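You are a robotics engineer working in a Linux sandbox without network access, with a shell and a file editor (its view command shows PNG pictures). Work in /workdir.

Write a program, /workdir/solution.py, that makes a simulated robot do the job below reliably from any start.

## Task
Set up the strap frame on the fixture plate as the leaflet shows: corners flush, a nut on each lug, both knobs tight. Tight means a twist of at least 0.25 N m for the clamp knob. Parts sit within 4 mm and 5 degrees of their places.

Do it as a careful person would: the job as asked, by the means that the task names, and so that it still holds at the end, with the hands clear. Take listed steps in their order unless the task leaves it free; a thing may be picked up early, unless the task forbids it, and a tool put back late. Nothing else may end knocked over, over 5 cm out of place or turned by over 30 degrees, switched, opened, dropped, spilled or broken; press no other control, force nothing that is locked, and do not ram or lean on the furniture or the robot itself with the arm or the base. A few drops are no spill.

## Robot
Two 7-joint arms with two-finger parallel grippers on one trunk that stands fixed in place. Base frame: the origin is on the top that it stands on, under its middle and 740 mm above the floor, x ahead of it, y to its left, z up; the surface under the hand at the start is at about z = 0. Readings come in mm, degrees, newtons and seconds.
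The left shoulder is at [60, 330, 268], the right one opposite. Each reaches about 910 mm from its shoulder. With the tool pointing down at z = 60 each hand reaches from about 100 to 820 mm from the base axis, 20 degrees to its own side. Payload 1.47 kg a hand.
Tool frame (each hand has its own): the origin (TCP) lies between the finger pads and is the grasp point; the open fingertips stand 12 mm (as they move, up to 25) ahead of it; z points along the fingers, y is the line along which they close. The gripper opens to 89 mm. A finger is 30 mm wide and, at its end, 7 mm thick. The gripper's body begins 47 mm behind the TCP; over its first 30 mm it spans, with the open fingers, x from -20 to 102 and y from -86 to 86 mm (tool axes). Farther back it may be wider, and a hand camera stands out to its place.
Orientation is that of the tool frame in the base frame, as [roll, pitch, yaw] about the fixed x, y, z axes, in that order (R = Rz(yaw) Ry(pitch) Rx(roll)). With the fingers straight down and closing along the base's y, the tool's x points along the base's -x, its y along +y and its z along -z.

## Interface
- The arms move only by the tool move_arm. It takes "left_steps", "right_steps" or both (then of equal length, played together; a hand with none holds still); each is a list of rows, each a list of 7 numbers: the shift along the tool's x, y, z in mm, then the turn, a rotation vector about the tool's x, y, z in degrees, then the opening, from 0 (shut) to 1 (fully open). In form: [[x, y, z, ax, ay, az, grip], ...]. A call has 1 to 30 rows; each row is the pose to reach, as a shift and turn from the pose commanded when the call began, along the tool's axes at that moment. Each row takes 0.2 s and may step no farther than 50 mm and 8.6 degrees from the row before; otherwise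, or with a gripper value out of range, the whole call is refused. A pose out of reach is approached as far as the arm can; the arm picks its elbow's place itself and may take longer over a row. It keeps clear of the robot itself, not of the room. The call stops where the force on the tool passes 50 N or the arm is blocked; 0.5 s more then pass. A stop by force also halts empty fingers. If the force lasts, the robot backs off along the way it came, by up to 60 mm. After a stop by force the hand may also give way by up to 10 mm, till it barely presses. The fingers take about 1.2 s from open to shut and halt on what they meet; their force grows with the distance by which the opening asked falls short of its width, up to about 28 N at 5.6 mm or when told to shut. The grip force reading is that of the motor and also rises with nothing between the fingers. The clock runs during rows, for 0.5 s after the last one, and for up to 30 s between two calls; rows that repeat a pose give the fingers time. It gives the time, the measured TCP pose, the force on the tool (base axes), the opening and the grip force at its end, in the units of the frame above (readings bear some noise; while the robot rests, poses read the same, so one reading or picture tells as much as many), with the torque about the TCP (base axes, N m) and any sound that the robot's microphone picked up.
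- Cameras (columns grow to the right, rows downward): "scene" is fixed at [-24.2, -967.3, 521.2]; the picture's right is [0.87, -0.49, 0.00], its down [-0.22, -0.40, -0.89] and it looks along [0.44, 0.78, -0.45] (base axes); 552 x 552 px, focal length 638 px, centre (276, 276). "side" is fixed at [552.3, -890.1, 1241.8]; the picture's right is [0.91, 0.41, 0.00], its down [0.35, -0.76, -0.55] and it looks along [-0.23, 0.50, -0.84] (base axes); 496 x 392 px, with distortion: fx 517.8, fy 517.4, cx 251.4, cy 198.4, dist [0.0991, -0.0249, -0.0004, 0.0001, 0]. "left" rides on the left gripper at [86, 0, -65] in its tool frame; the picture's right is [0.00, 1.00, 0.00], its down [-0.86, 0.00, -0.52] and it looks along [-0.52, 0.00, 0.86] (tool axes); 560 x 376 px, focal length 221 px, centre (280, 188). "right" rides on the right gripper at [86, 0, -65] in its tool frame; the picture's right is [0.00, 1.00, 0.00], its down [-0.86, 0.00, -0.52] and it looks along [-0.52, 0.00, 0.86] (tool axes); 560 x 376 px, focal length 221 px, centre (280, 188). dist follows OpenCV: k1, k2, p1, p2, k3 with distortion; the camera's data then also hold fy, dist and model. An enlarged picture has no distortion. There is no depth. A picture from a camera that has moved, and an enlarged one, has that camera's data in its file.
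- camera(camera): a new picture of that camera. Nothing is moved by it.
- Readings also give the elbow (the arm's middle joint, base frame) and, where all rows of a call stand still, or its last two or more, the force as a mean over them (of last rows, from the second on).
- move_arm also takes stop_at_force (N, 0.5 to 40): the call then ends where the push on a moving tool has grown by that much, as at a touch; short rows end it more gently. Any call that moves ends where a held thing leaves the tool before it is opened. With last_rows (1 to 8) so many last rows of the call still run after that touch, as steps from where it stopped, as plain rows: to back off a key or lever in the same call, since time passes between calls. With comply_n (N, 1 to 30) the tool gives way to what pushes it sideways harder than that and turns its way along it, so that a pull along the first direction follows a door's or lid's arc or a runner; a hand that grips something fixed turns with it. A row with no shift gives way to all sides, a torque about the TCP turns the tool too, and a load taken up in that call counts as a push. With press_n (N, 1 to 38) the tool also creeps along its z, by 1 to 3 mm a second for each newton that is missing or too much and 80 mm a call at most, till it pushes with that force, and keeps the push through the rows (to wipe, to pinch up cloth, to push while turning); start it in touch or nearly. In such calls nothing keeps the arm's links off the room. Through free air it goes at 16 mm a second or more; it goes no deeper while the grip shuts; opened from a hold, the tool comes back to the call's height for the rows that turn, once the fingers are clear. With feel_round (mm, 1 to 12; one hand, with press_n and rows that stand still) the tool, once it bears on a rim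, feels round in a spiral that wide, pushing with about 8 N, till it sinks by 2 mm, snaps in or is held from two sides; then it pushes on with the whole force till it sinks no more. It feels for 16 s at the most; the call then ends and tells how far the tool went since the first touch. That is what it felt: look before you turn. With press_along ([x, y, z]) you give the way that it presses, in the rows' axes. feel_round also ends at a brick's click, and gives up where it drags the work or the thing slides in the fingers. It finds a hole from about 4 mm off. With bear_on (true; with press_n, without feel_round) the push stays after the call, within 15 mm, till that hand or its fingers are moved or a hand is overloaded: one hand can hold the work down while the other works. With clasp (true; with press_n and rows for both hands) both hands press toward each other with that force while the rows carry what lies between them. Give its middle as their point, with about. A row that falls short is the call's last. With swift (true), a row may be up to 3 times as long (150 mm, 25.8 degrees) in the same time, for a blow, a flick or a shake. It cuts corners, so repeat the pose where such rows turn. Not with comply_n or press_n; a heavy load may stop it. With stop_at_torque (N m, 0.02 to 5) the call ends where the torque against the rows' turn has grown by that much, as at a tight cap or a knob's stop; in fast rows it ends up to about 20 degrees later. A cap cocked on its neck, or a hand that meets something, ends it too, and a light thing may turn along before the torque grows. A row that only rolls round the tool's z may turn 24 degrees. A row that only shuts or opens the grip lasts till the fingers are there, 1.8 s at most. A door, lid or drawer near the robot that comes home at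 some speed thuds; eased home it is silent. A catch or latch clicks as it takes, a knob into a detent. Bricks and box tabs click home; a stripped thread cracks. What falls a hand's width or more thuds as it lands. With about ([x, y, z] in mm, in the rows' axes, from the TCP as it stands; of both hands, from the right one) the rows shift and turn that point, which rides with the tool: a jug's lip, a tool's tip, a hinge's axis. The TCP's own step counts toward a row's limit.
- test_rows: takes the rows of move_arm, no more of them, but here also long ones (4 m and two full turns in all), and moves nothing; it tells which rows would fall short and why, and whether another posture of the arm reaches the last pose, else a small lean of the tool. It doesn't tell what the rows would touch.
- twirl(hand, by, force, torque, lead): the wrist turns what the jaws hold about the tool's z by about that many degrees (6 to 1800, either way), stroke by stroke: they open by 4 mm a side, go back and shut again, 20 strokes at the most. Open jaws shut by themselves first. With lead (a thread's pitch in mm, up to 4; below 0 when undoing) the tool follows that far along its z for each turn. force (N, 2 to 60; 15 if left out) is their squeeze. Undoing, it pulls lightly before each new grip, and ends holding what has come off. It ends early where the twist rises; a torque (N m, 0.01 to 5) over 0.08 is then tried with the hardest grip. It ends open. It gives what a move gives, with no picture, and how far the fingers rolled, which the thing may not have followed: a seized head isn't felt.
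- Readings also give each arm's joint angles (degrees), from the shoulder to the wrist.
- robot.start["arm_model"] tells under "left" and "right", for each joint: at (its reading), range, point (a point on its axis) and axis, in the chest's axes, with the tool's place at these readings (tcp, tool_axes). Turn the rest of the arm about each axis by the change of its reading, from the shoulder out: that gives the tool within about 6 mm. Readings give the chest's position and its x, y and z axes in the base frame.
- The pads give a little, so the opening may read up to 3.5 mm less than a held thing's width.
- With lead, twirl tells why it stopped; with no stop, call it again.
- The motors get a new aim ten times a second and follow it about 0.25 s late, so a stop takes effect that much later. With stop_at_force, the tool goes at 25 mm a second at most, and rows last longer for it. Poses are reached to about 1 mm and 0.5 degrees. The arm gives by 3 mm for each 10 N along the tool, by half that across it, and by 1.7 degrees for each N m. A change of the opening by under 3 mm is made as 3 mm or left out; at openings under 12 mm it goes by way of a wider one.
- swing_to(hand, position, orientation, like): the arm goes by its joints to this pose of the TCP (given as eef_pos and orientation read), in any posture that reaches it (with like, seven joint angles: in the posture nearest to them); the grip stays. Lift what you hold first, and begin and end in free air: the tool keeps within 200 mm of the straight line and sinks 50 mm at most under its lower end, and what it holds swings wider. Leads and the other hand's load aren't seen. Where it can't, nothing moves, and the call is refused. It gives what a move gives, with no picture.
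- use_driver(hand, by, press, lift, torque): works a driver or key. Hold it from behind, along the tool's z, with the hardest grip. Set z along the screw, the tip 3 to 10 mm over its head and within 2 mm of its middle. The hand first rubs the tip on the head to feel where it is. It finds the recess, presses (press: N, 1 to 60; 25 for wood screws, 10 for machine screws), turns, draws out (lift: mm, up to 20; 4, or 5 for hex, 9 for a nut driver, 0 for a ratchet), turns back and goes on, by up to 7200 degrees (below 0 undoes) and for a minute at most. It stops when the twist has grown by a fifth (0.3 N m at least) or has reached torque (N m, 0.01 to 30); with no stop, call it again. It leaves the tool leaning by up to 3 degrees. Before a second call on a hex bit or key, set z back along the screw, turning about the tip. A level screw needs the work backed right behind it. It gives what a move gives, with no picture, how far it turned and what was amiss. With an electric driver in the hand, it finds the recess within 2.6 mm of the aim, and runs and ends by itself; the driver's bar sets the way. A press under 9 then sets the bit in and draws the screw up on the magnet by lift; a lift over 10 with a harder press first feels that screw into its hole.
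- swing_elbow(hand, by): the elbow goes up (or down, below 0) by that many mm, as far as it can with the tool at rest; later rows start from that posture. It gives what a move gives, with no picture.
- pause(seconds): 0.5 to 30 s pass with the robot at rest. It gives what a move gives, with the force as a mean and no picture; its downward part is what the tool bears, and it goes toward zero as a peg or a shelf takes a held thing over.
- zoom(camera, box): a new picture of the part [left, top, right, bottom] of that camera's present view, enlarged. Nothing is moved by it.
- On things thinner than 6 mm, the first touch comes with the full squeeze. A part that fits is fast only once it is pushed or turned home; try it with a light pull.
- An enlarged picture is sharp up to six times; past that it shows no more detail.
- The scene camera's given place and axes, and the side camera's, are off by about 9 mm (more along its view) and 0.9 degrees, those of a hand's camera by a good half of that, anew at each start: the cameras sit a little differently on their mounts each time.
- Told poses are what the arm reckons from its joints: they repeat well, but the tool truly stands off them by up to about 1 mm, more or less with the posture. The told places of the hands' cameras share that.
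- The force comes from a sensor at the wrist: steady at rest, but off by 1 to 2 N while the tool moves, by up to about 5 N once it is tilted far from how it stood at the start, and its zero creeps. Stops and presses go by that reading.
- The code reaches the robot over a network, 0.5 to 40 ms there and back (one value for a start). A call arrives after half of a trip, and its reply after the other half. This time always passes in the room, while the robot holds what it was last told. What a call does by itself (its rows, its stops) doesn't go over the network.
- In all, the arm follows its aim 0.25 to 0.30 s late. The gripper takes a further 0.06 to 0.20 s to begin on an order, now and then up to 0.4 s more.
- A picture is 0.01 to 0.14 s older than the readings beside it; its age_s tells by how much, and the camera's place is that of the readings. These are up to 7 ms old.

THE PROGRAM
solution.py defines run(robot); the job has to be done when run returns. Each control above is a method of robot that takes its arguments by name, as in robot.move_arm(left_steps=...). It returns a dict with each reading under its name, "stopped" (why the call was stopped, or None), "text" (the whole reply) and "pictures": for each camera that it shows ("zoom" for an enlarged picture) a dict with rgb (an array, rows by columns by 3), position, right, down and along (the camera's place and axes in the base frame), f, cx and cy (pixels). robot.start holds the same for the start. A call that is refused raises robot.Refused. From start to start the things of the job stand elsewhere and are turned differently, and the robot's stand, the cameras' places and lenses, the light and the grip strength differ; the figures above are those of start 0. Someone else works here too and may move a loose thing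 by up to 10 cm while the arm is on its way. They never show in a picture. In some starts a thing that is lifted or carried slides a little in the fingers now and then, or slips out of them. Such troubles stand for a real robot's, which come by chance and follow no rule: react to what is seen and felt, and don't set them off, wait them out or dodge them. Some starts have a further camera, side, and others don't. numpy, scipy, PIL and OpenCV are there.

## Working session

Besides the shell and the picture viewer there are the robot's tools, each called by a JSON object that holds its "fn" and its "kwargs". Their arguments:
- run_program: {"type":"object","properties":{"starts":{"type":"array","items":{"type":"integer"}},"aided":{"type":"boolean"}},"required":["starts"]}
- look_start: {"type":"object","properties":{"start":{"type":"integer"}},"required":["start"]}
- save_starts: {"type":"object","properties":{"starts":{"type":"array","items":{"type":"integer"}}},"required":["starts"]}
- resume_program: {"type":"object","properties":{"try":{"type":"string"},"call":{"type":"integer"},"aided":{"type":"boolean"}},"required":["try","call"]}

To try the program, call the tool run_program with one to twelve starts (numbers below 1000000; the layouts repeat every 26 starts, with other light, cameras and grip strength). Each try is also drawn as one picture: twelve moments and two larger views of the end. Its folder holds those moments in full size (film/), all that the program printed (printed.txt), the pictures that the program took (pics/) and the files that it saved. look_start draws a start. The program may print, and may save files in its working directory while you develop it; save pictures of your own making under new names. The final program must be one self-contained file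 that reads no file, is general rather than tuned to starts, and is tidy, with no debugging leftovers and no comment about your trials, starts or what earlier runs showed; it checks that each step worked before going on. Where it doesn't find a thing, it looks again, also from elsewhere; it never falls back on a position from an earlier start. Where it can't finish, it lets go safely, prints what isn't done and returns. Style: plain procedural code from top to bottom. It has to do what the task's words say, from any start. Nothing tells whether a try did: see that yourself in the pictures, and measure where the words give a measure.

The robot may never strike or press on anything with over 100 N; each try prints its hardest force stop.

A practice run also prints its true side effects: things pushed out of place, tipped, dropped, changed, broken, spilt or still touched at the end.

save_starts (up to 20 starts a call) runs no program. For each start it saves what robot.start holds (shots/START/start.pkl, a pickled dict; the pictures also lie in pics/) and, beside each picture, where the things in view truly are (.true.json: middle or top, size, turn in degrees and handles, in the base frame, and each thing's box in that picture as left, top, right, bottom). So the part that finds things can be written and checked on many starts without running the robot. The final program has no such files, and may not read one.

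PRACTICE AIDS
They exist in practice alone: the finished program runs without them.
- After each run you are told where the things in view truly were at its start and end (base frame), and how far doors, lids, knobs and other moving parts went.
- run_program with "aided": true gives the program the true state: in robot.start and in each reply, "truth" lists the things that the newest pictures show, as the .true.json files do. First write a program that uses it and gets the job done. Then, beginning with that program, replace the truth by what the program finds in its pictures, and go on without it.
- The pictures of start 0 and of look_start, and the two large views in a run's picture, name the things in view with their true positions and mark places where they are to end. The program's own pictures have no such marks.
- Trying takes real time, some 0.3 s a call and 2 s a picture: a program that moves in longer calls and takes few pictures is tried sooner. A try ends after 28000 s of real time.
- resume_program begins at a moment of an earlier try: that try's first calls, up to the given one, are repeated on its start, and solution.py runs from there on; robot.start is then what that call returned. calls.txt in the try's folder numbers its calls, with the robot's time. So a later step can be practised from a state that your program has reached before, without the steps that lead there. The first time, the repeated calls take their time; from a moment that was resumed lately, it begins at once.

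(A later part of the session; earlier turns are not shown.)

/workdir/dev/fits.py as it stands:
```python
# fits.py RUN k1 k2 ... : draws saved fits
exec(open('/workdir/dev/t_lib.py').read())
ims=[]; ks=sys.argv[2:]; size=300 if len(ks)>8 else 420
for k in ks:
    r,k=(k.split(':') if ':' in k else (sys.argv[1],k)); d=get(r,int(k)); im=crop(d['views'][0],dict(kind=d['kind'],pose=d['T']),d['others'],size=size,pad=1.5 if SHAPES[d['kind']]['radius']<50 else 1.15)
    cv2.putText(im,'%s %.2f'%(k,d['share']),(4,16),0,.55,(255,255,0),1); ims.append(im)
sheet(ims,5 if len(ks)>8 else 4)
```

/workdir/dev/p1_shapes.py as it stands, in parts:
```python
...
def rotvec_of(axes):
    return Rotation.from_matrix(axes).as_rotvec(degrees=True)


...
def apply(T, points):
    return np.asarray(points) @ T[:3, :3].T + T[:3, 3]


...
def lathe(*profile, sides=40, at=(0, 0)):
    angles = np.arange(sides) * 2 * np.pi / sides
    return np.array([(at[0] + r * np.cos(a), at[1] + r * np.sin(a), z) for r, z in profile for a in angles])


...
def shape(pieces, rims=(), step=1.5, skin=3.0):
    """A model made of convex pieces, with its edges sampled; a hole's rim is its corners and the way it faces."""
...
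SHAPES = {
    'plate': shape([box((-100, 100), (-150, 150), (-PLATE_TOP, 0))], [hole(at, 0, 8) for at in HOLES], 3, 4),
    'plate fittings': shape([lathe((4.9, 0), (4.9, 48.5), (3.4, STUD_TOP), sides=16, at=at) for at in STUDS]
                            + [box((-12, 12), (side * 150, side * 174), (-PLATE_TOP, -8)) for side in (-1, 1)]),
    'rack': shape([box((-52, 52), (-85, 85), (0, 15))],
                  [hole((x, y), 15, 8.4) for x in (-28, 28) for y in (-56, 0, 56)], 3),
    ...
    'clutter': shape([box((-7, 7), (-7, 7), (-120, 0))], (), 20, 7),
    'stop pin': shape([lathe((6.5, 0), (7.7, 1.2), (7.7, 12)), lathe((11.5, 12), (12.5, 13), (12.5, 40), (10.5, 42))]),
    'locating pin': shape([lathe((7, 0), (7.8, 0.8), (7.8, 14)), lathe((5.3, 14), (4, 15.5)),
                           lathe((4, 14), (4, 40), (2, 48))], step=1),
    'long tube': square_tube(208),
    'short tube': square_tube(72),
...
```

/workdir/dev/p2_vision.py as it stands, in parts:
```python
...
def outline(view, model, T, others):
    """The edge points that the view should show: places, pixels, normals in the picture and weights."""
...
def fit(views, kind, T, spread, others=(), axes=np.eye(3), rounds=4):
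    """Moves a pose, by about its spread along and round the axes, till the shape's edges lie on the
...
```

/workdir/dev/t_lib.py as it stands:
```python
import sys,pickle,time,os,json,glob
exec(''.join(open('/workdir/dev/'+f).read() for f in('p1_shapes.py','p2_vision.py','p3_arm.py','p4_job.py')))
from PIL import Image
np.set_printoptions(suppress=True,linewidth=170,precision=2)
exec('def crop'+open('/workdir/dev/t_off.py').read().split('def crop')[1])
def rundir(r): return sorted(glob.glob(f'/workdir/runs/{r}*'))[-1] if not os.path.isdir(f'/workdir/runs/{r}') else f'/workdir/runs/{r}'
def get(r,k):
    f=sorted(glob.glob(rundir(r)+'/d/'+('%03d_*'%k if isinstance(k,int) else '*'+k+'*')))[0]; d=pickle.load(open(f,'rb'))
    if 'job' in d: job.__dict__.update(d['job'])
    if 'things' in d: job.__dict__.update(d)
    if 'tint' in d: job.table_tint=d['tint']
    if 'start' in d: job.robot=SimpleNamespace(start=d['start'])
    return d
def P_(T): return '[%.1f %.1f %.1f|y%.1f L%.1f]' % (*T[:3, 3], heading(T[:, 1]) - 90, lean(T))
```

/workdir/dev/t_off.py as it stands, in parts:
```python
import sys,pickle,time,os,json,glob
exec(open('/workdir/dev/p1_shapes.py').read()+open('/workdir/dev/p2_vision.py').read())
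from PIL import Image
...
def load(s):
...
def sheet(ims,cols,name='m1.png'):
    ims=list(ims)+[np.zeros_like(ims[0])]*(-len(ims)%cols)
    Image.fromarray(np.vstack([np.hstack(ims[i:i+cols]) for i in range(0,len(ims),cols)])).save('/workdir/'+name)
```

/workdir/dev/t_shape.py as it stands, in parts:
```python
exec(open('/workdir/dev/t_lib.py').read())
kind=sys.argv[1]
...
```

View /workdir/m1.png

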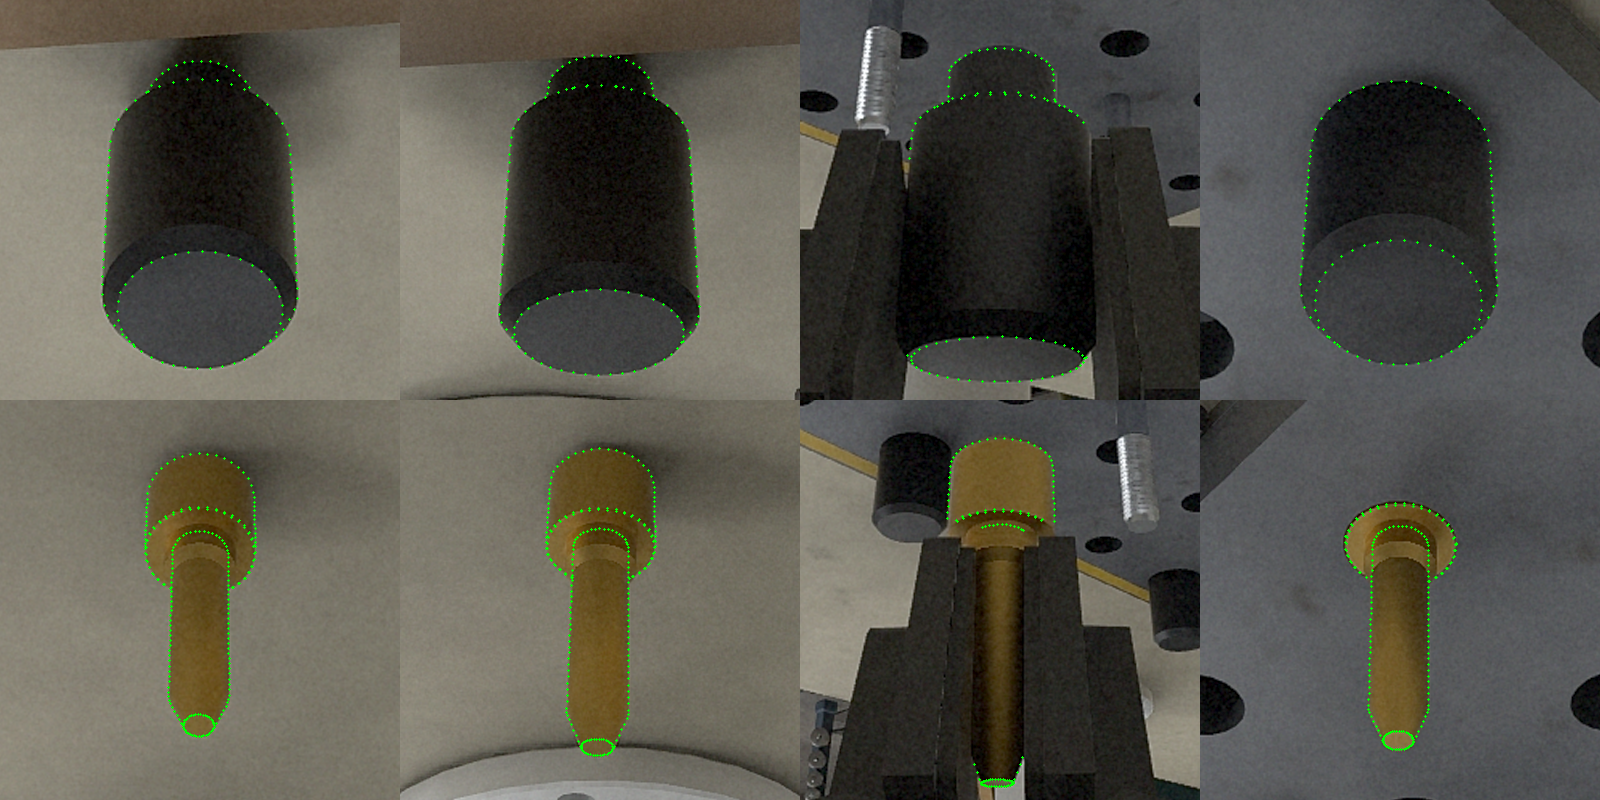

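```bash
cd /workdir; sed -n '/STEP long tube/,$p' runs/012_start2/say.txt | grep -v -E "swing|TEXT|plate_here|move_ . [^{]*$" | sed 's/stopped in row.*/STOP/; s/, .press_along.*}//' | cut -c7-165 | head -66
```

```text
 595 STEP long tube [49.5  0. ] 100
 595 plan long tube [323.7 361.8 0.0|y-182.3 L0.0] -> [380.7 -119.3 18.1|y90.0 L0.0] left cost 1.8 pick [323.7 361.8 30.7|y-182.3 L0.0] place [380.7 -119.3 48.
 604    fit 101 sight long tube share 0.54 d [0.3 1.  0. ] [0.  0.  0.2]
 605    fit 102 sight long tube share 0.51 d [-1.1 -0.4  0. ] [0.  0.  0.2]
 607       move_ l [322.8 362.8  30.7] F [ 0.  -0.3  0.4] w 38.8 0.1 t684 {'stop_at_force': 4}  
 612    fit 104 check_hold long tube share 0.71 d [-0.1 -0.2 -0.1] [-0.   0.   0.1]
 612    fit 105 check_hold long tube share 0.70 d [-2.2 -0.   0.2] [0.  0.3 0. ]
 616       move_ l [ 380.8 -120.6   48.6] F [-0.4  1.   3.2] w 24.8 27.9 t695 {'stop_at_force': 8}  
 618    fit 106 in_place long tube share 0.80 d [ 0.1 -1.7 -0. ] [0.  0.  0.6]
 618 STEP long tube [-49.5   0. ] 107
 648 find long tube 4 ['0.78 [345.9 166.1 0.0|y-194.2 L0.0]'] 108
 648 plan long tube [345.9 166.1 0.0|y-194.2 L0.0] -> [281.7 -119.3 18.1|y90.0 L0.0] left cost 0.8 pick [345.9 166.1 30.7|y-194.2 L0.0] place [281.7 -119.3 48.
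 658    fit 109 sight long tube share 0.66 d [0.7 1.3 0. ] [0.  0.  0.7]
 659    fit 110 sight long tube share 0.64 d [-1.4 -0.3  0. ] [0.  0.  0.1]
 661       move_ l [345.1 167.7  30.5] F [ 0.3 -0.1  0.8] w 38.8 0.0 t742 {'stop_at_force': 4}  
 668    fit 112 check_hold long tube share 0.72 d [-0.1  0.1 -0. ] [-0.  -0.1  0.1]
 668    fit 113 check_hold long tube share 0.72 d [-2.4  0.   0.3] [0.  0.2 0. ]
 673       move_ l [ 282.5 -119.8   48.7] F [-0.3  0.7  2.5] w 24.8 28.4 t755 {'stop_at_force': 8}  
 676    fit 114 in_place long tube share 0.82 d [ 1.1 -1.  -0. ] [0.  0.  0.1]
 676 STEP short tube [ 0.  91.5] 115
 677 plan short tube [506.5 -36.1 0.0|y-266.8 L0.0] -> [331.3 -27.8 18.1|y-0.0 L0.0] left cost 2.1 pick [506.5 -36.1 35.7|y-266.8 L0.0] place [331.3 -27.8 53.8
 681    fit 116 sight short tube share 0.66 d [-0.  -0.6 -0. ] [ 0.   0.  -0.1]
 682    fit 117 sight short tube share 0.77 d [-0.1 -0.1  0. ] [0. 0. 0.]
 684       move_ l [506.5 -36.8  35.9] F [-0.1 -0.2  0.9] w 38.4 0.1 t770 {'stop_at_force': 4}  
 691    fit 119 check_hold short tube share 0.73 d [ 0.2 -0.2 -0.2] [0.  0.1 0. ]
 692    fit 120 check_hold short tube share 0.53 d [-7.1  0.3  5.7] [ 0.  -5.6 -0. ]
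 695       move_ l [331.  -28.4  78.5] F [0.  0.3 1.4] w 24.8 27.9 t780 {'stop_at_force': 8} STOP
 703       move_ l [330.1 -28.9  53.3] F [ 0.5 -0.1  1.1] w 24.8 28.1 t786 {'press_n': 12, 'feel_round': 4 STOP
 705    fit 121 in_place short tube share 0.84 d [-1.5 -0.6 -0. ] [ 0.   0.  -0.2]
 705 STEP short tube [  0.  -91.5] 122
 706 plan short tube [492.5 237.6 0.0|y62.9 L0.0] -> [331.2 -210.8 18.1|y-0.0 L0.0] left cost 2.2 pick [492.5 237.6 35.7|y-117.1 L0.0] place [331.2 -210.8 53.8
 710    fit 123 sight short tube share 0.61 d [ 0.2 -0.  -0. ] [ 0.   0.  -0.1]
 711    fit 124 sight short tube share 0.68 d [-0.3  0.1  0. ] [ 0.  0. -0.]
 713       move_ l [492.1 237.6  36. ] F [0.4 0.  0.9] w 39.1 0.1 t800 {'stop_at_force': 4}  
 719    fit 126 check_hold short tube share 0.75 d [-0.2 -0.3 -0.2] [-0.  0. -0.]
 719    fit 127 check_hold short tube share 0.83 d [ 0.3  0.  -0.6] [-0.  -0.3 -0. ]
 722       move_ l [ 331.9 -212.9   78.8] F [0.3 0.1 0.9] w 24.8 28.0 t809 {'stop_at_force': 8} STOP
 728       move_ l [ 332.5 -214.    54.2] F [0.4 0.  1.3] w 24.8 27.8 t815 {'press_n': 12, 'feel_round': 4 STOP
 730    fit 128 in_place short tube share 0.81 d [ 1.1 -2.4 -0. ] [ 0.   0.  -0.2]
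 730 STEP lug [ 25. 125.] 129
 731 plan lug [411.1 -350.7 15.0|y-180.1 L0.0] -> [356.3 5.7 18.1|y-0.0 L0.0] right cost 0.9 pick [411.1 -350.7 37.7|y89.9 L0.0] place [356.3 5.7 40.8|y-90.0 L
 743    fit 130 sight lug share 0.65 d [ 0.5 -0.   0. ] [0.  0.  0.1]
 744    fit 131 sight lug share 0.67 d [ 0.3 -0.2  0. ] [ 0.   0.  -0.1]
 746       move_ r [ 411.2 -351.    38.3] F [-0.3  0.  -0.2] w 71.7 0.1 t843 {'stop_at_force': 4}  
 757    fit 133 check_hold lug share 0.17 d [-0.1 -0.1 -0. ] [ 0. -0. -0.]
 757    fit 134 check_hold lug share 0.70 d [ 3.6  0.2 -1.7] [-0.   2.3  0. ]
 761       move_ r [357.1   3.   65.1] F [-0.6 -0.3 -0.6] w 58.1 27.9 t856 {'stop_at_force': 8} STOP
 763    fit 135 check_hold lug share 0.73 d [-0.1  0.1 -0.2] [-0.  -0.2  0.1]
 763    fit 136 check_hold lug share 0.74 d [-0.  0. -0.] [-0.  -0.2  0. ]
 766       move_ r [356.3   2.8  64.7] F [-0.3  0.  -0.8] w 58.1 27.6 t860 {'stop_at_force': 8} STOP
 768    fit 137 check_hold lug share 0.72 d [ 0.4 -0.1 -0. ] [ 0.  -0.3 -0. ]
 768    fit 138 check_hold lug share 0.72 d [-0.1 -0.   0.1] [ 0.  -0.2 -0. ]
 771       move_ r [357.    3.   64.6] F [-0.2  0.1 -0.8] w 58.1 27.6 t864 {'stop_at_force': 8} STOP
 773    fit 139 check_hold lug share 0.58 d [ 0.   0.3 -0. ] [ 0.  -0.1 -0. ]
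 773    fit 140 check_hold lug share 0.72 d [-0.1  0.  -0.2] [ 0.  -1.1  0. ]
 779       move_ r [355.9   3.1  41.7] F [-0.2 -0.3  1.4] w 58.1 28.1 t870 {'stop_at_force': 8} STOP
 781    fit 141 in_place lug share 0.73 d [-0.  -1.1  0. ] [ 0.   0.  -0.2]
 781 STEP lug [ -25. -125.] 142
 782 plan lug [411.0 -412.7 15.0|y-179.9 L0.0] -> [306.2 -244.3 18.1|y-0.0 L0.0] right cost 1.7 pick [411.0 -412.7 37.7|y-269.9 L0.0] place [306.2 -244.3 40.8|
 785    fit 143 sight lug share 0.60 d [ 0.8 -0.2  0. ] [0.  0.  0.5]
 786    fit 144 sight lug share 0.68 d [-0.3 -0.1  0. ] [ 0.   0.  -0.8]
 789       move_ r [ 412.  -412.9   37.7] F [-0.2 -0.2  0.3] w 71.7 0.0 t884 {'stop_at_force': 4}  
 799    fit 146 check_hold lug share 0.19 d [0.2 0.4 0.1] [-0. -0.  0.]
 799    fit 147 check_hold lug share 0.89 d [1.1 0.1 0.7] [-0. -0.  0.]
 803       move_ r [ 306.3 -245.3   65.3] F [-0.7  0.2  0.6] w 58.1 28.1 t896 {'stop_at_force': 8} STOP
 805    fit 148 check_hold lug share 0.86 d [-0.5  0.6  0.1] [ 0.   0.2 -0.1]
```

```bash
cd /workdir; python - <<'E'
p=open('dev/p1_shapes.py').read()
a=p.index("    'stop pin': shape("); b=p.index("    'long tube': square")
p=p[:a]+'''    'stop pin': shape([lathe((5.7, 0), (7.7, 1.8), (7.7, 11)), lathe((11.7, 11), (12.5, 12), (12.5, 39.1), (10.5, 42))]),
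    'locating pin': shape([lathe((5.7, 0), (7.85, 2), (7.85, 14.2)), lathe((5.2, 14.2), (5.2, 18), (4, 20)),
                           lathe((4, 18), (4, 42.7), (2, 48))], step=1),
'''+p[b:]
open('dev/p1_shapes.py','w').write(p)
E
cat > /tmp/a.py <<'E'
exec(open('/workdir/dev/t_lib.py').read())
ims=[]
for k in (131,133,147,102,104,117,119,124,126):
    d=get('012_start2',k); v=d['views'][0]; im=(255*(v['rgb']/255.)**.7).astype(np.uint8)
    for p in outline(v,SHAPES[d['kind']],d['T'],d['others'])[1]: cv2.circle(im,(int(p[0]),int(p[1])),1,(0,255,0),-1)
    cv2.putText(im,'%s %.2f'%(k,d['share']),(4,16),0,.55,(255,255,0),1); ims.append(im)
sheet(ims,3)
E
python /tmp/a.py; sed -n '/STEP lug/,$p' runs/012_start2/say.txt | sed -n '6,19p' | cut -c7-130
```

```text
 737       swing l [121.1 698.6 348.3] F [ 0.2 -0.2  0.6] w 0.0 20.1 t828   
 739       swing r [ 341.3 -582.4  246.8] F [-0.4 -0.1  0.2] w 0.0 22.9 t832   
 741       swing r [ 411.  -350.4  150.3] F [ 0.  -0.1  0. ] w 0.0 22.0 t835   
 742       move_ r [ 411.  -351.1  150.4] F [-0.2  0.   0. ] w 71.7 0.1 t837   
 743    fit 130 sight lug share 0.65 d [ 0.5 -0.   0. ] [0.  0.  0.1]
 743       move_ r [ 410.8 -351.1   63.3] F [-0.2  0.1  0.2] w 71.7 0.0 t839   
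 744    fit 131 sight lug share 0.67 d [ 0.3 -0.2  0. ] [ 0.   0.  -0.1]
 745       move_ r [ 411.7 -350.9   63.5] F [-0.3 -0.1  0.1] w 71.7 0.1 t840   
 746       move_ r [ 411.2 -351.    38.3] F [-0.3  0.  -0.2] w 71.7 0.1 t843 {'stop_at_force': 4}  
 748       move_ r [ 411.2 -351.    38.3] F [-0.1  0.1 -0.1] w 58.1 27.7 t845   
 750       move_ r [ 412.5 -351.2  150. ] F [-0.3  0.1 -0.9] w 58.1 27.8 t847   
 755       swing r [356.2   6.1 150.1] F [-0.3 -0.2 -0.9] w 58.1 27.7 t850   [-15.   0.  15.  -0.  -1.   0.   1.]
 756    fit 132 plate_here plate share 0.94 d [ 0.  -0.5 -0.2] [ 0.1 -0.   0. ]
 757    fit 133 check_hold lug share 0.17 d [-0.1 -0.1 -0. ] [ 0. -0. -0.]
```

View /workdir/m1.png

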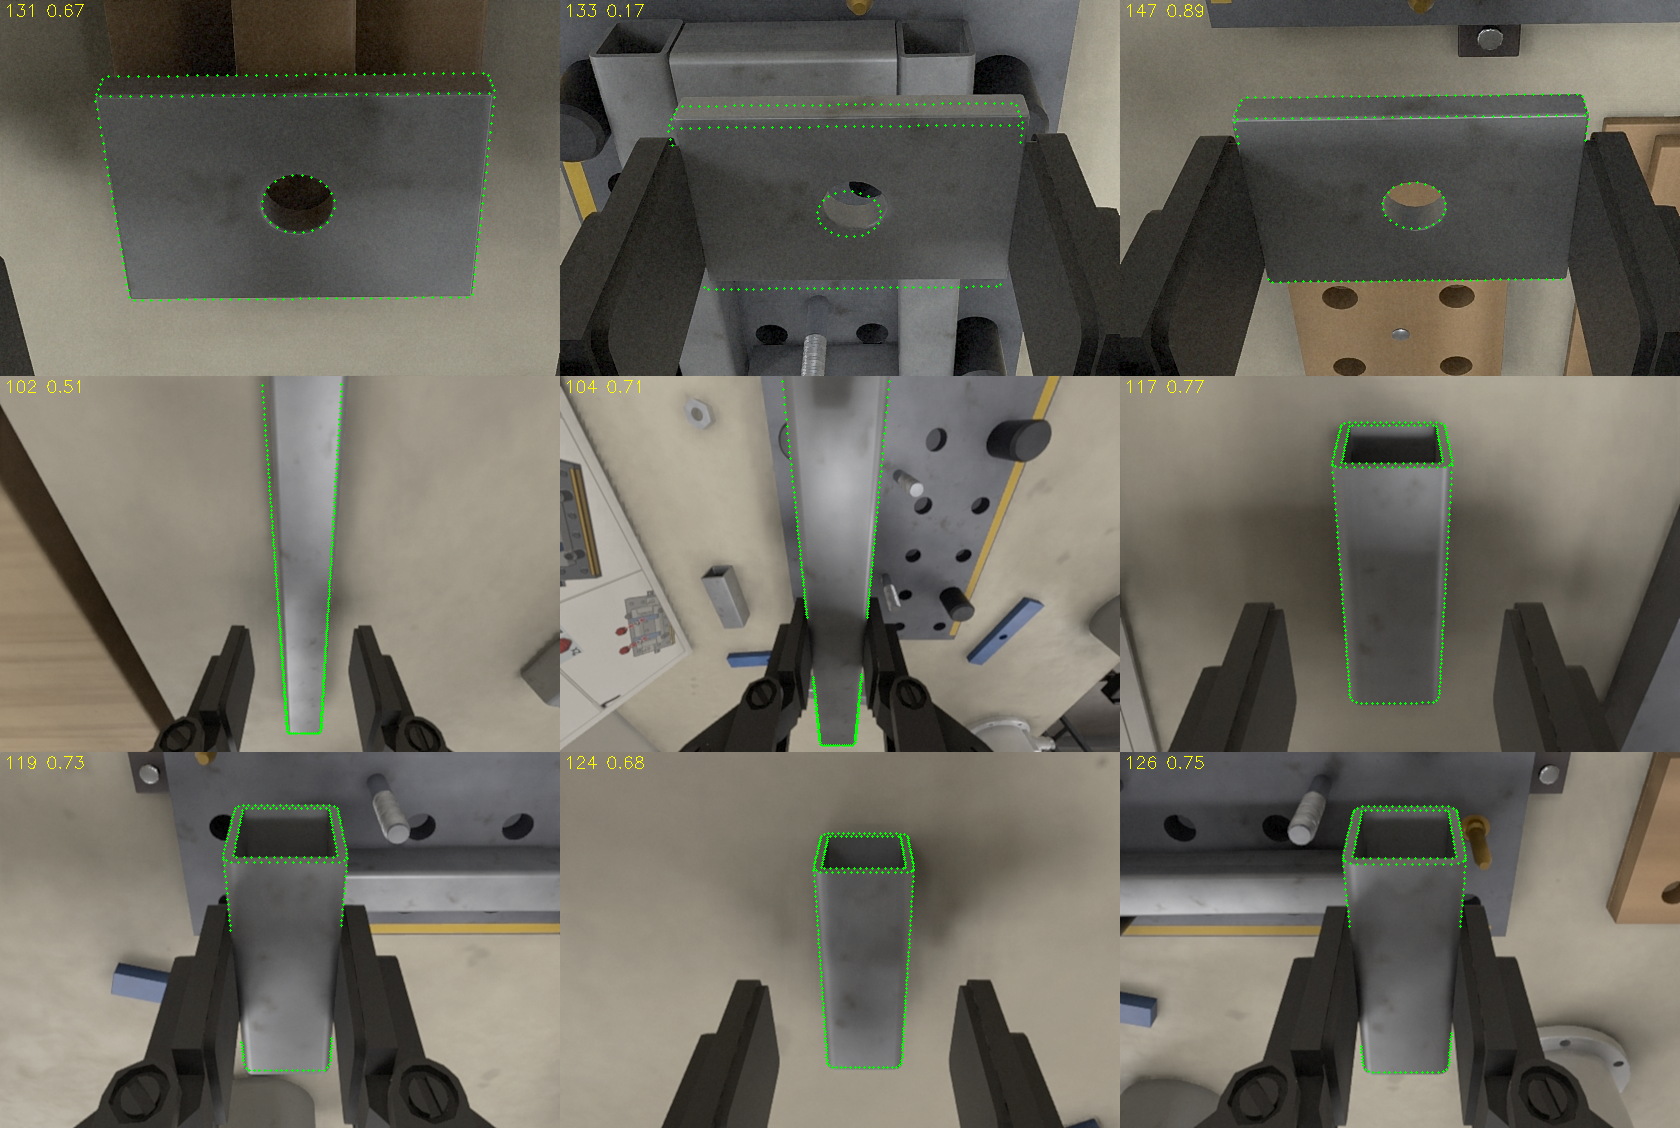

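```bash
cd /workdir; sed -n '/STEP lug \[ -25/,$p' runs/012_start2/say.txt | grep -E "STOP|stopped|TROUBLE|in_place|find" | sed 's/stopped in row.*/STOP/; s/, .press_along.*}//' | cut -c7-135 | head -12; sed -n '/STEP lug \[ -25/,$p' runs/012_start2/say.txt | grep -E "TROUBLE|in_place|find" | cut -c7-135 | sed -n '4,10p'
cat > dev/t_hold.py <<'E'
exec(open('/workdir/dev/t_lib.py').read())
np.set_printoptions(precision=1)
last=None
for f in sorted(glob.glob(rundir(sys.argv[1])+'/d/*'))[:200]:
    k=int(os.path.basename(f).split('_')[0])
    if 'sight' in f: last=k
    if 'hold' in f and last==k-2:
        d=pickle.load(open(f,'rb')); kind=d['kind']; ax=d['axes']; m=SHAPES[kind]['middle']; size=SHAPES[kind]['radius']
        A,a=fit(d['views'],kind,d['T0'],(1.5,1.5,1,.5,.5,.5),d['others'],ax,3)
        B,b=fit(d['views'],kind,A,(5,.5,7,.3,min(12,400/size),.3),d['others'],ax,5)
        C,c=fit(d['views'],kind,A,(2,.5,2,.3,4,.3),d['others'],ax,3)
        print(k,kind[:7],d['views'][0]['hand'][0],*['| %.2f %s %.1f'%(s,ax.T@(apply(T,m)-apply(d['T0'],m)),(ax.T@rotvec_of(T[:3,:3]@d['T0'][:3,:3].T))[1]) for T,s in((A,a),(B,b),(C,c))])
E
python dev/t_hold.py 012_start2
```

```text
 803       move_ r [ 306.3 -245.3   65.3] F [-0.7  0.2  0.6] w 58.1 28.1 t896 {'stop_at_force': 8} STOP
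 808       move_ r [ 305.1 -245.1   65.5] F [0.1 0.  0.5] w 58.1 27.7 t900 {'stop_at_force': 8} STOP
 814       move_ r [ 306.6 -244.7   65.5] F [-0.6 -0.1  0.6] w 58.1 27.6 t904 {'stop_at_force': 8} STOP
 819       move_ r [ 306.1 -244.2   65.3] F [-0.9  0.   0.7] w 58.1 27.3 t908 {'stop_at_force': 8} STOP
 820 TROUBLE the lug does not go into its place
 833       move_ r [ 236.5 -590.4   22.6] F [0.1 0.1 0.3] w 58.1 27.8 t920 {'stop_at_force': 3} STOP
 859 find lug 4 ['0.72 [237.7 -590.2 0.0|y29.9 L0.0]'] 156
 885       move_ r [ 305.8 -245.2   65.5] F [-0.1 -0.2 -0.9] w 58.1 28.1 t974 {'stop_at_force': 8} STOP
 890       move_ r [ 306.7 -243.8   65. ] F [-0.7 -0.3  0.3] w 58.1 27.8 t978 {'stop_at_force': 8} STOP
 895       move_ r [ 305.1 -243.5   64.8] F [-0.8 -0.2  0.8] w 58.1 28.3 t983 {'stop_at_force': 8} STOP
 900       move_ r [ 305.5 -243.1   64.9] F [-0.9 -0.2  0.7] w 58.1 27.7 t987 {'stop_at_force': 8} STOP
 901 TROUBLE the lug does not go into its place
 934 find lug 4 ['0.75 [236.1 -585.7 0.0|y29.5 L0.0]'] 170
 974 TROUBLE the lug does not go into its place
1013 find lug 4 ['0.71 [235.8 -586.0 -0.0|y29.7 L0.0]'] 184
1054 TROUBLE the lug does not go into its place
1091 find lug 4 [] 196
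1187 find lug 4 [] 198
1273 find lug 4 ['0.34 [411.7 1.2 18.1|y89.9 L0.0]'] 200
8 stop pi r | 0.80 [-0.5  0.3  0.1] 0.0 | 0.80 [-0.6  0.3  0.1] 0.0 | 0.81 [-0.6  0.3  0.1] 0.0
15 stop pi r | 0.85 [ 1.  -0.5 -0.1] -0.0 | 0.85 [ 1.1 -0.5 -0.1] -0.1 | 0.85 [ 1.1 -0.5 -0.1] -0.1
22 stop pi l | 0.80 [-0.4  0.1 -0.5] -0.1 | 0.73 [ 3.2  0.2 -4.1] -8.1 | 0.80 [-0.2  0.1 -0.7] -0.4
31 stop pi r | 0.88 [ 1.  -0.2  0.5] 0.0 | 0.88 [ 1.  -0.2  0.5] 0.0 | 0.88 [ 1.  -0.2  0.5] 0.0
45 stop pi r | 0.76 [-2.2  0.7 -0.4] 0.1 | 0.78 [-2.5  0.7 -0.1] 0.3 | 0.78 [-2.4  0.7 -0.2] 0.3
59 stop pi r | 0.83 [-2.4  1.3 -0.5] 0.1 | 0.82 [-2.5  1.3 -0.3] 0.3 | 0.82 [-2.5  1.3 -0.3] 0.2
73 stop pi r | 0.84 [-2.3  0.7 -0.5] 0.1 | 0.85 [-2.5  0.7 -0.4] 0.2 | 0.85 [-2.4  0.7 -0.4] 0.2
84 locatin r | 0.95 [ 1.  -0.4 -1. ] -0.1 | 0.95 [ 1.4 -0.3 -1.5] -1.3 | 0.95 [ 1.3 -0.3 -1.4] -1.1
97 locatin r | 0.69 [ 0.3 -1.6 -0.1] 0.0 | 0.69 [-0.6 -1.7  1. ] 1.5 | 0.70 [ 0.3 -1.6 -0.1] 0.1
104 long tu l | 0.70 [-0.3 -0.2 -0.2] 0.1 | 0.80 [-1.3 -0.4  1.2] -0.6 | 0.79 [-0.5 -0.4  1. ] -0.6
112 long tu l | 0.71 [-0.4  0.1 -0. ] -0.0 | 0.72 [-2.3  0.1  0.2] 0.1 | 0.81 [-0.7 -0.1  1.1] -0.7
119 short t l | 0.81 [ 0.6 -0.2 -1.1] -0.3 | 0.81 [ 0.6 -0.2 -1.2] -0.3 | 0.81 [ 0.6 -0.2 -1.2] -0.3
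126 short t l | 0.83 [ 0.  -0.4 -0.8] -0.3 | 0.83 [ 0.  -0.4 -0.8] -0.3 | 0.83 [ 0.  -0.4 -0.8] -0.3
133 lug r | 0.73 [1.4 1.  0.6] 0.2 | 0.75 [1.5 1.  0.5] 0.4 | 0.75 [1.5 1.  0.5] 0.4
146 lug r | 0.87 [1.3 0.6 0.7] 0.2 | 0.88 [1.5 0.5 0.6] 0.3 | 0.88 [1.5 0.5 0.6] 0.3
160 lug r | 0.84 [0.7 0.7 0.7] 0.3 | 0.87 [0.9 0.7 0.5] 0.7 | 0.86 [0.8 0.7 0.6] 0.5
174 lug r | 0.86 [1.1 1.3 0.7] 0.2 | 0.86 [1.1 1.3 0.7] 0.2 | 0.86 [1.1 1.4 0.7] 0.2
188 lug r | 0.87 [1.1 1.1 1. ] 0.1 | 0.87 [1.1 1.1 1. ] 0.2 | 0.87 [1.1 1.1 1. ] 0.2
```

```bash
cd /workdir; grep -A14 "find stop pin 4 \['0.90" runs/012_start2/say.txt | cut -c7-150 | head -15; cat > /tmp/a.py <<'E'
exec(open('/workdir/dev/t_lib.py').read())
for k in (56,57,59,12,13,15,130,131,133):
    d=get('012_start2',k); v=d['views'][0]
    T,s=fit([v],d['kind'],d['T'],(3,3,3,0,0,1),d['others'])
    print(k,P_(d['T0']),P_(T),round(s,2),'eye',v['eye'][:3,3])
E
python /tmp/a.py; python dev/fits.py 012_start2 56 57 59 196x 2>/dev/null || python dev/fits.py 012_start2 56 57 59 60
```

```text
 401 find stop pin 4 ['0.90 [504.9 -299.8 0.0|y-5.5 L0.0]'] 55
 407 plan stop pin [504.9 -299.8 0.0|y-5.5 L0.0] -> [256.2 -194.2 6.1|y-0.0 L0.0] right cost 2.3 pick [502.0 -300.3 41.9|y-170.5 L12.0] place [2
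 412       swing r [ 488.6 -302.6  150.5] F [-0.3  0.6  0. ] w 0.0 22.0 t442   
 413       move_ r [ 488.7 -302.4  150.4] F [-0.5  0.5  0.3] w 44.9 0.2 t445   
 413    fit 56 sight stop pin share 0.77 d [ 0.4 -0.1  0. ] [ 0.   0.  -3.4]
 414       move_ r [ 503.2 -300.4   80.2] F [-0.2  1.   0.3] w 44.9 0.1 t446   
 414    fit 57 sight stop pin share 0.80 d [-0.1 -0.   0. ] [ 0.   0.  -0.2]
 415       move_ r [ 502.3 -300.4   80.1] F [-0.4  0.3  0.1] w 38.8 0.0 t447   
 417       move_ r [ 502.6 -300.8   42.3] F [-0.3  0.4  0.1] w 38.8 0.1 t451 {'stop_at_force': 4}  
 417       move_ r [ 502.5 -300.8   42.2] F [-0.4  0.6 -0.1] w 24.8 28.1 t452   
 419       move_ r [ 488.7 -303.   150.1] F [-0.3  0.5 -1.5] w 24.8 28.1 t454   
 421       swing r [ 270.1 -194.5  150. ] F [ 0.1  0.4 -1.4] w 24.8 28.0 t458   
 423    fit 58 plate_here plate share 0.85 d [0.1 0.1 0. ] [0.  0.1 0. ]
 423    fit 59 check_hold stop pin share 0.37 d [-0.2  0.  -0.1] [-0.  0. -0.]
 423    fit 60 check_hold stop pin share 0.50 d [-3.3  0.2  2.3] [-0.  16.3 -0. ]
56 [504.9 -299.8 0.0|y-5.5 L0.0] [505.0 -299.9 -0.0|y-8.9 L0.0] 0.8 eye [ 557.35 -294.19  231.22]
57 [505.3 -299.8 0.0|y-8.9 L0.0] [504.6 -299.9 -0.3|y-9.0 L0.0] 0.84 eye [ 571.55 -292.09  161.02]
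59 [267.6 -194.5 107.6|y-0.1 L0.1] [270.0 -193.3 107.6|y-0.1 L0.1] 0.82 eye [ 203.42 -189.15  231.13]
12 [104.6 -515.7 0.0|y6.9 L0.0] [105.1 -516.1 0.2|y9.9 L0.0] 0.88 eye [ 115.22 -625.26  195.69]
13 [105.1 -516.5 0.0|y9.9 L0.0] [105.0 -516.1 -0.3|y14.2 L0.0] 0.91 eye [ 114.52 -612.66  125.69]
15 [416.5 -192.1 108.5|y-165.2 L0.1] [417.4 -191.4 108.4|y-165.2 L0.2] 0.84 eye [ 513.22 -170.27  196.19]
130 [411.1 -350.7 15.0|y-180.1 L0.0] [411.5 -349.6 11.9|y-180.1 L0.0] 0.78 eye [ 407.55 -433.59  215.14]
131 [411.5 -350.7 15.0|y-180.0 L0.0] [411.9 -350.5 14.2|y-180.1 L0.0] 0.79 eye [ 407.45 -433.59  128.04]
133 [356.3 5.7 126.3|y-180.3 L0.0] [357.2 6.9 125.4|y-180.4 L0.0] 0.72 eye [361.94  90.17 214.54]
```

View /workdir/m1.png

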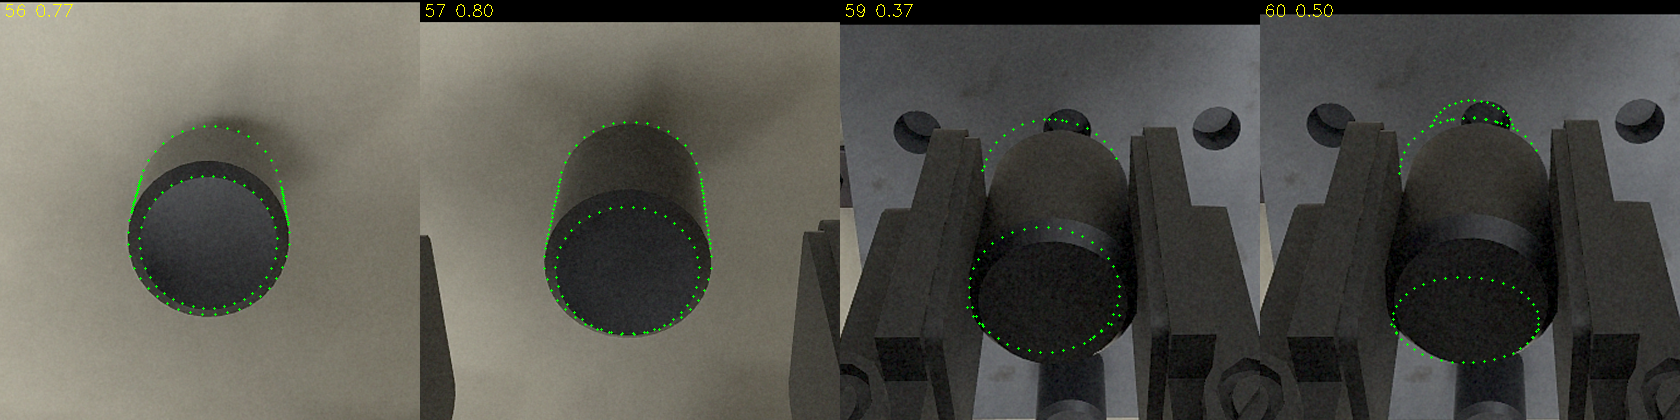

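```bash
cd /workdir; ls dev; wc -l dev/p*.py; cat dev/build.sh
```

```text
base0.py
build.sh
collect.py
debug.py
fits.py
kin0.py
log.sh
p1_shapes.py
p2_vision.py
p3_arm.py
p4_job.py
t_cal.py
t_data.py
t_find.py
t_geo.py
t_hold.py
t_lib.py
t_map.py
t_off.py
t_shape.py
t_show.py
vis.py
  219 dev/p1_shapes.py
  392 dev/p2_vision.py
  299 dev/p3_arm.py
  475 dev/p4_job.py
 1385 total
#!/bin/bash
cd /workdir/dev; cat p1_shapes.py p2_vision.py p3_arm.py p4_job.py > ../solution.py
[ "$1" = final ] || cat debug.py >> ../solution.py
python -c "import ast;ast.parse(open('/workdir/solution.py').read())" && wc -l ../solution.py
```

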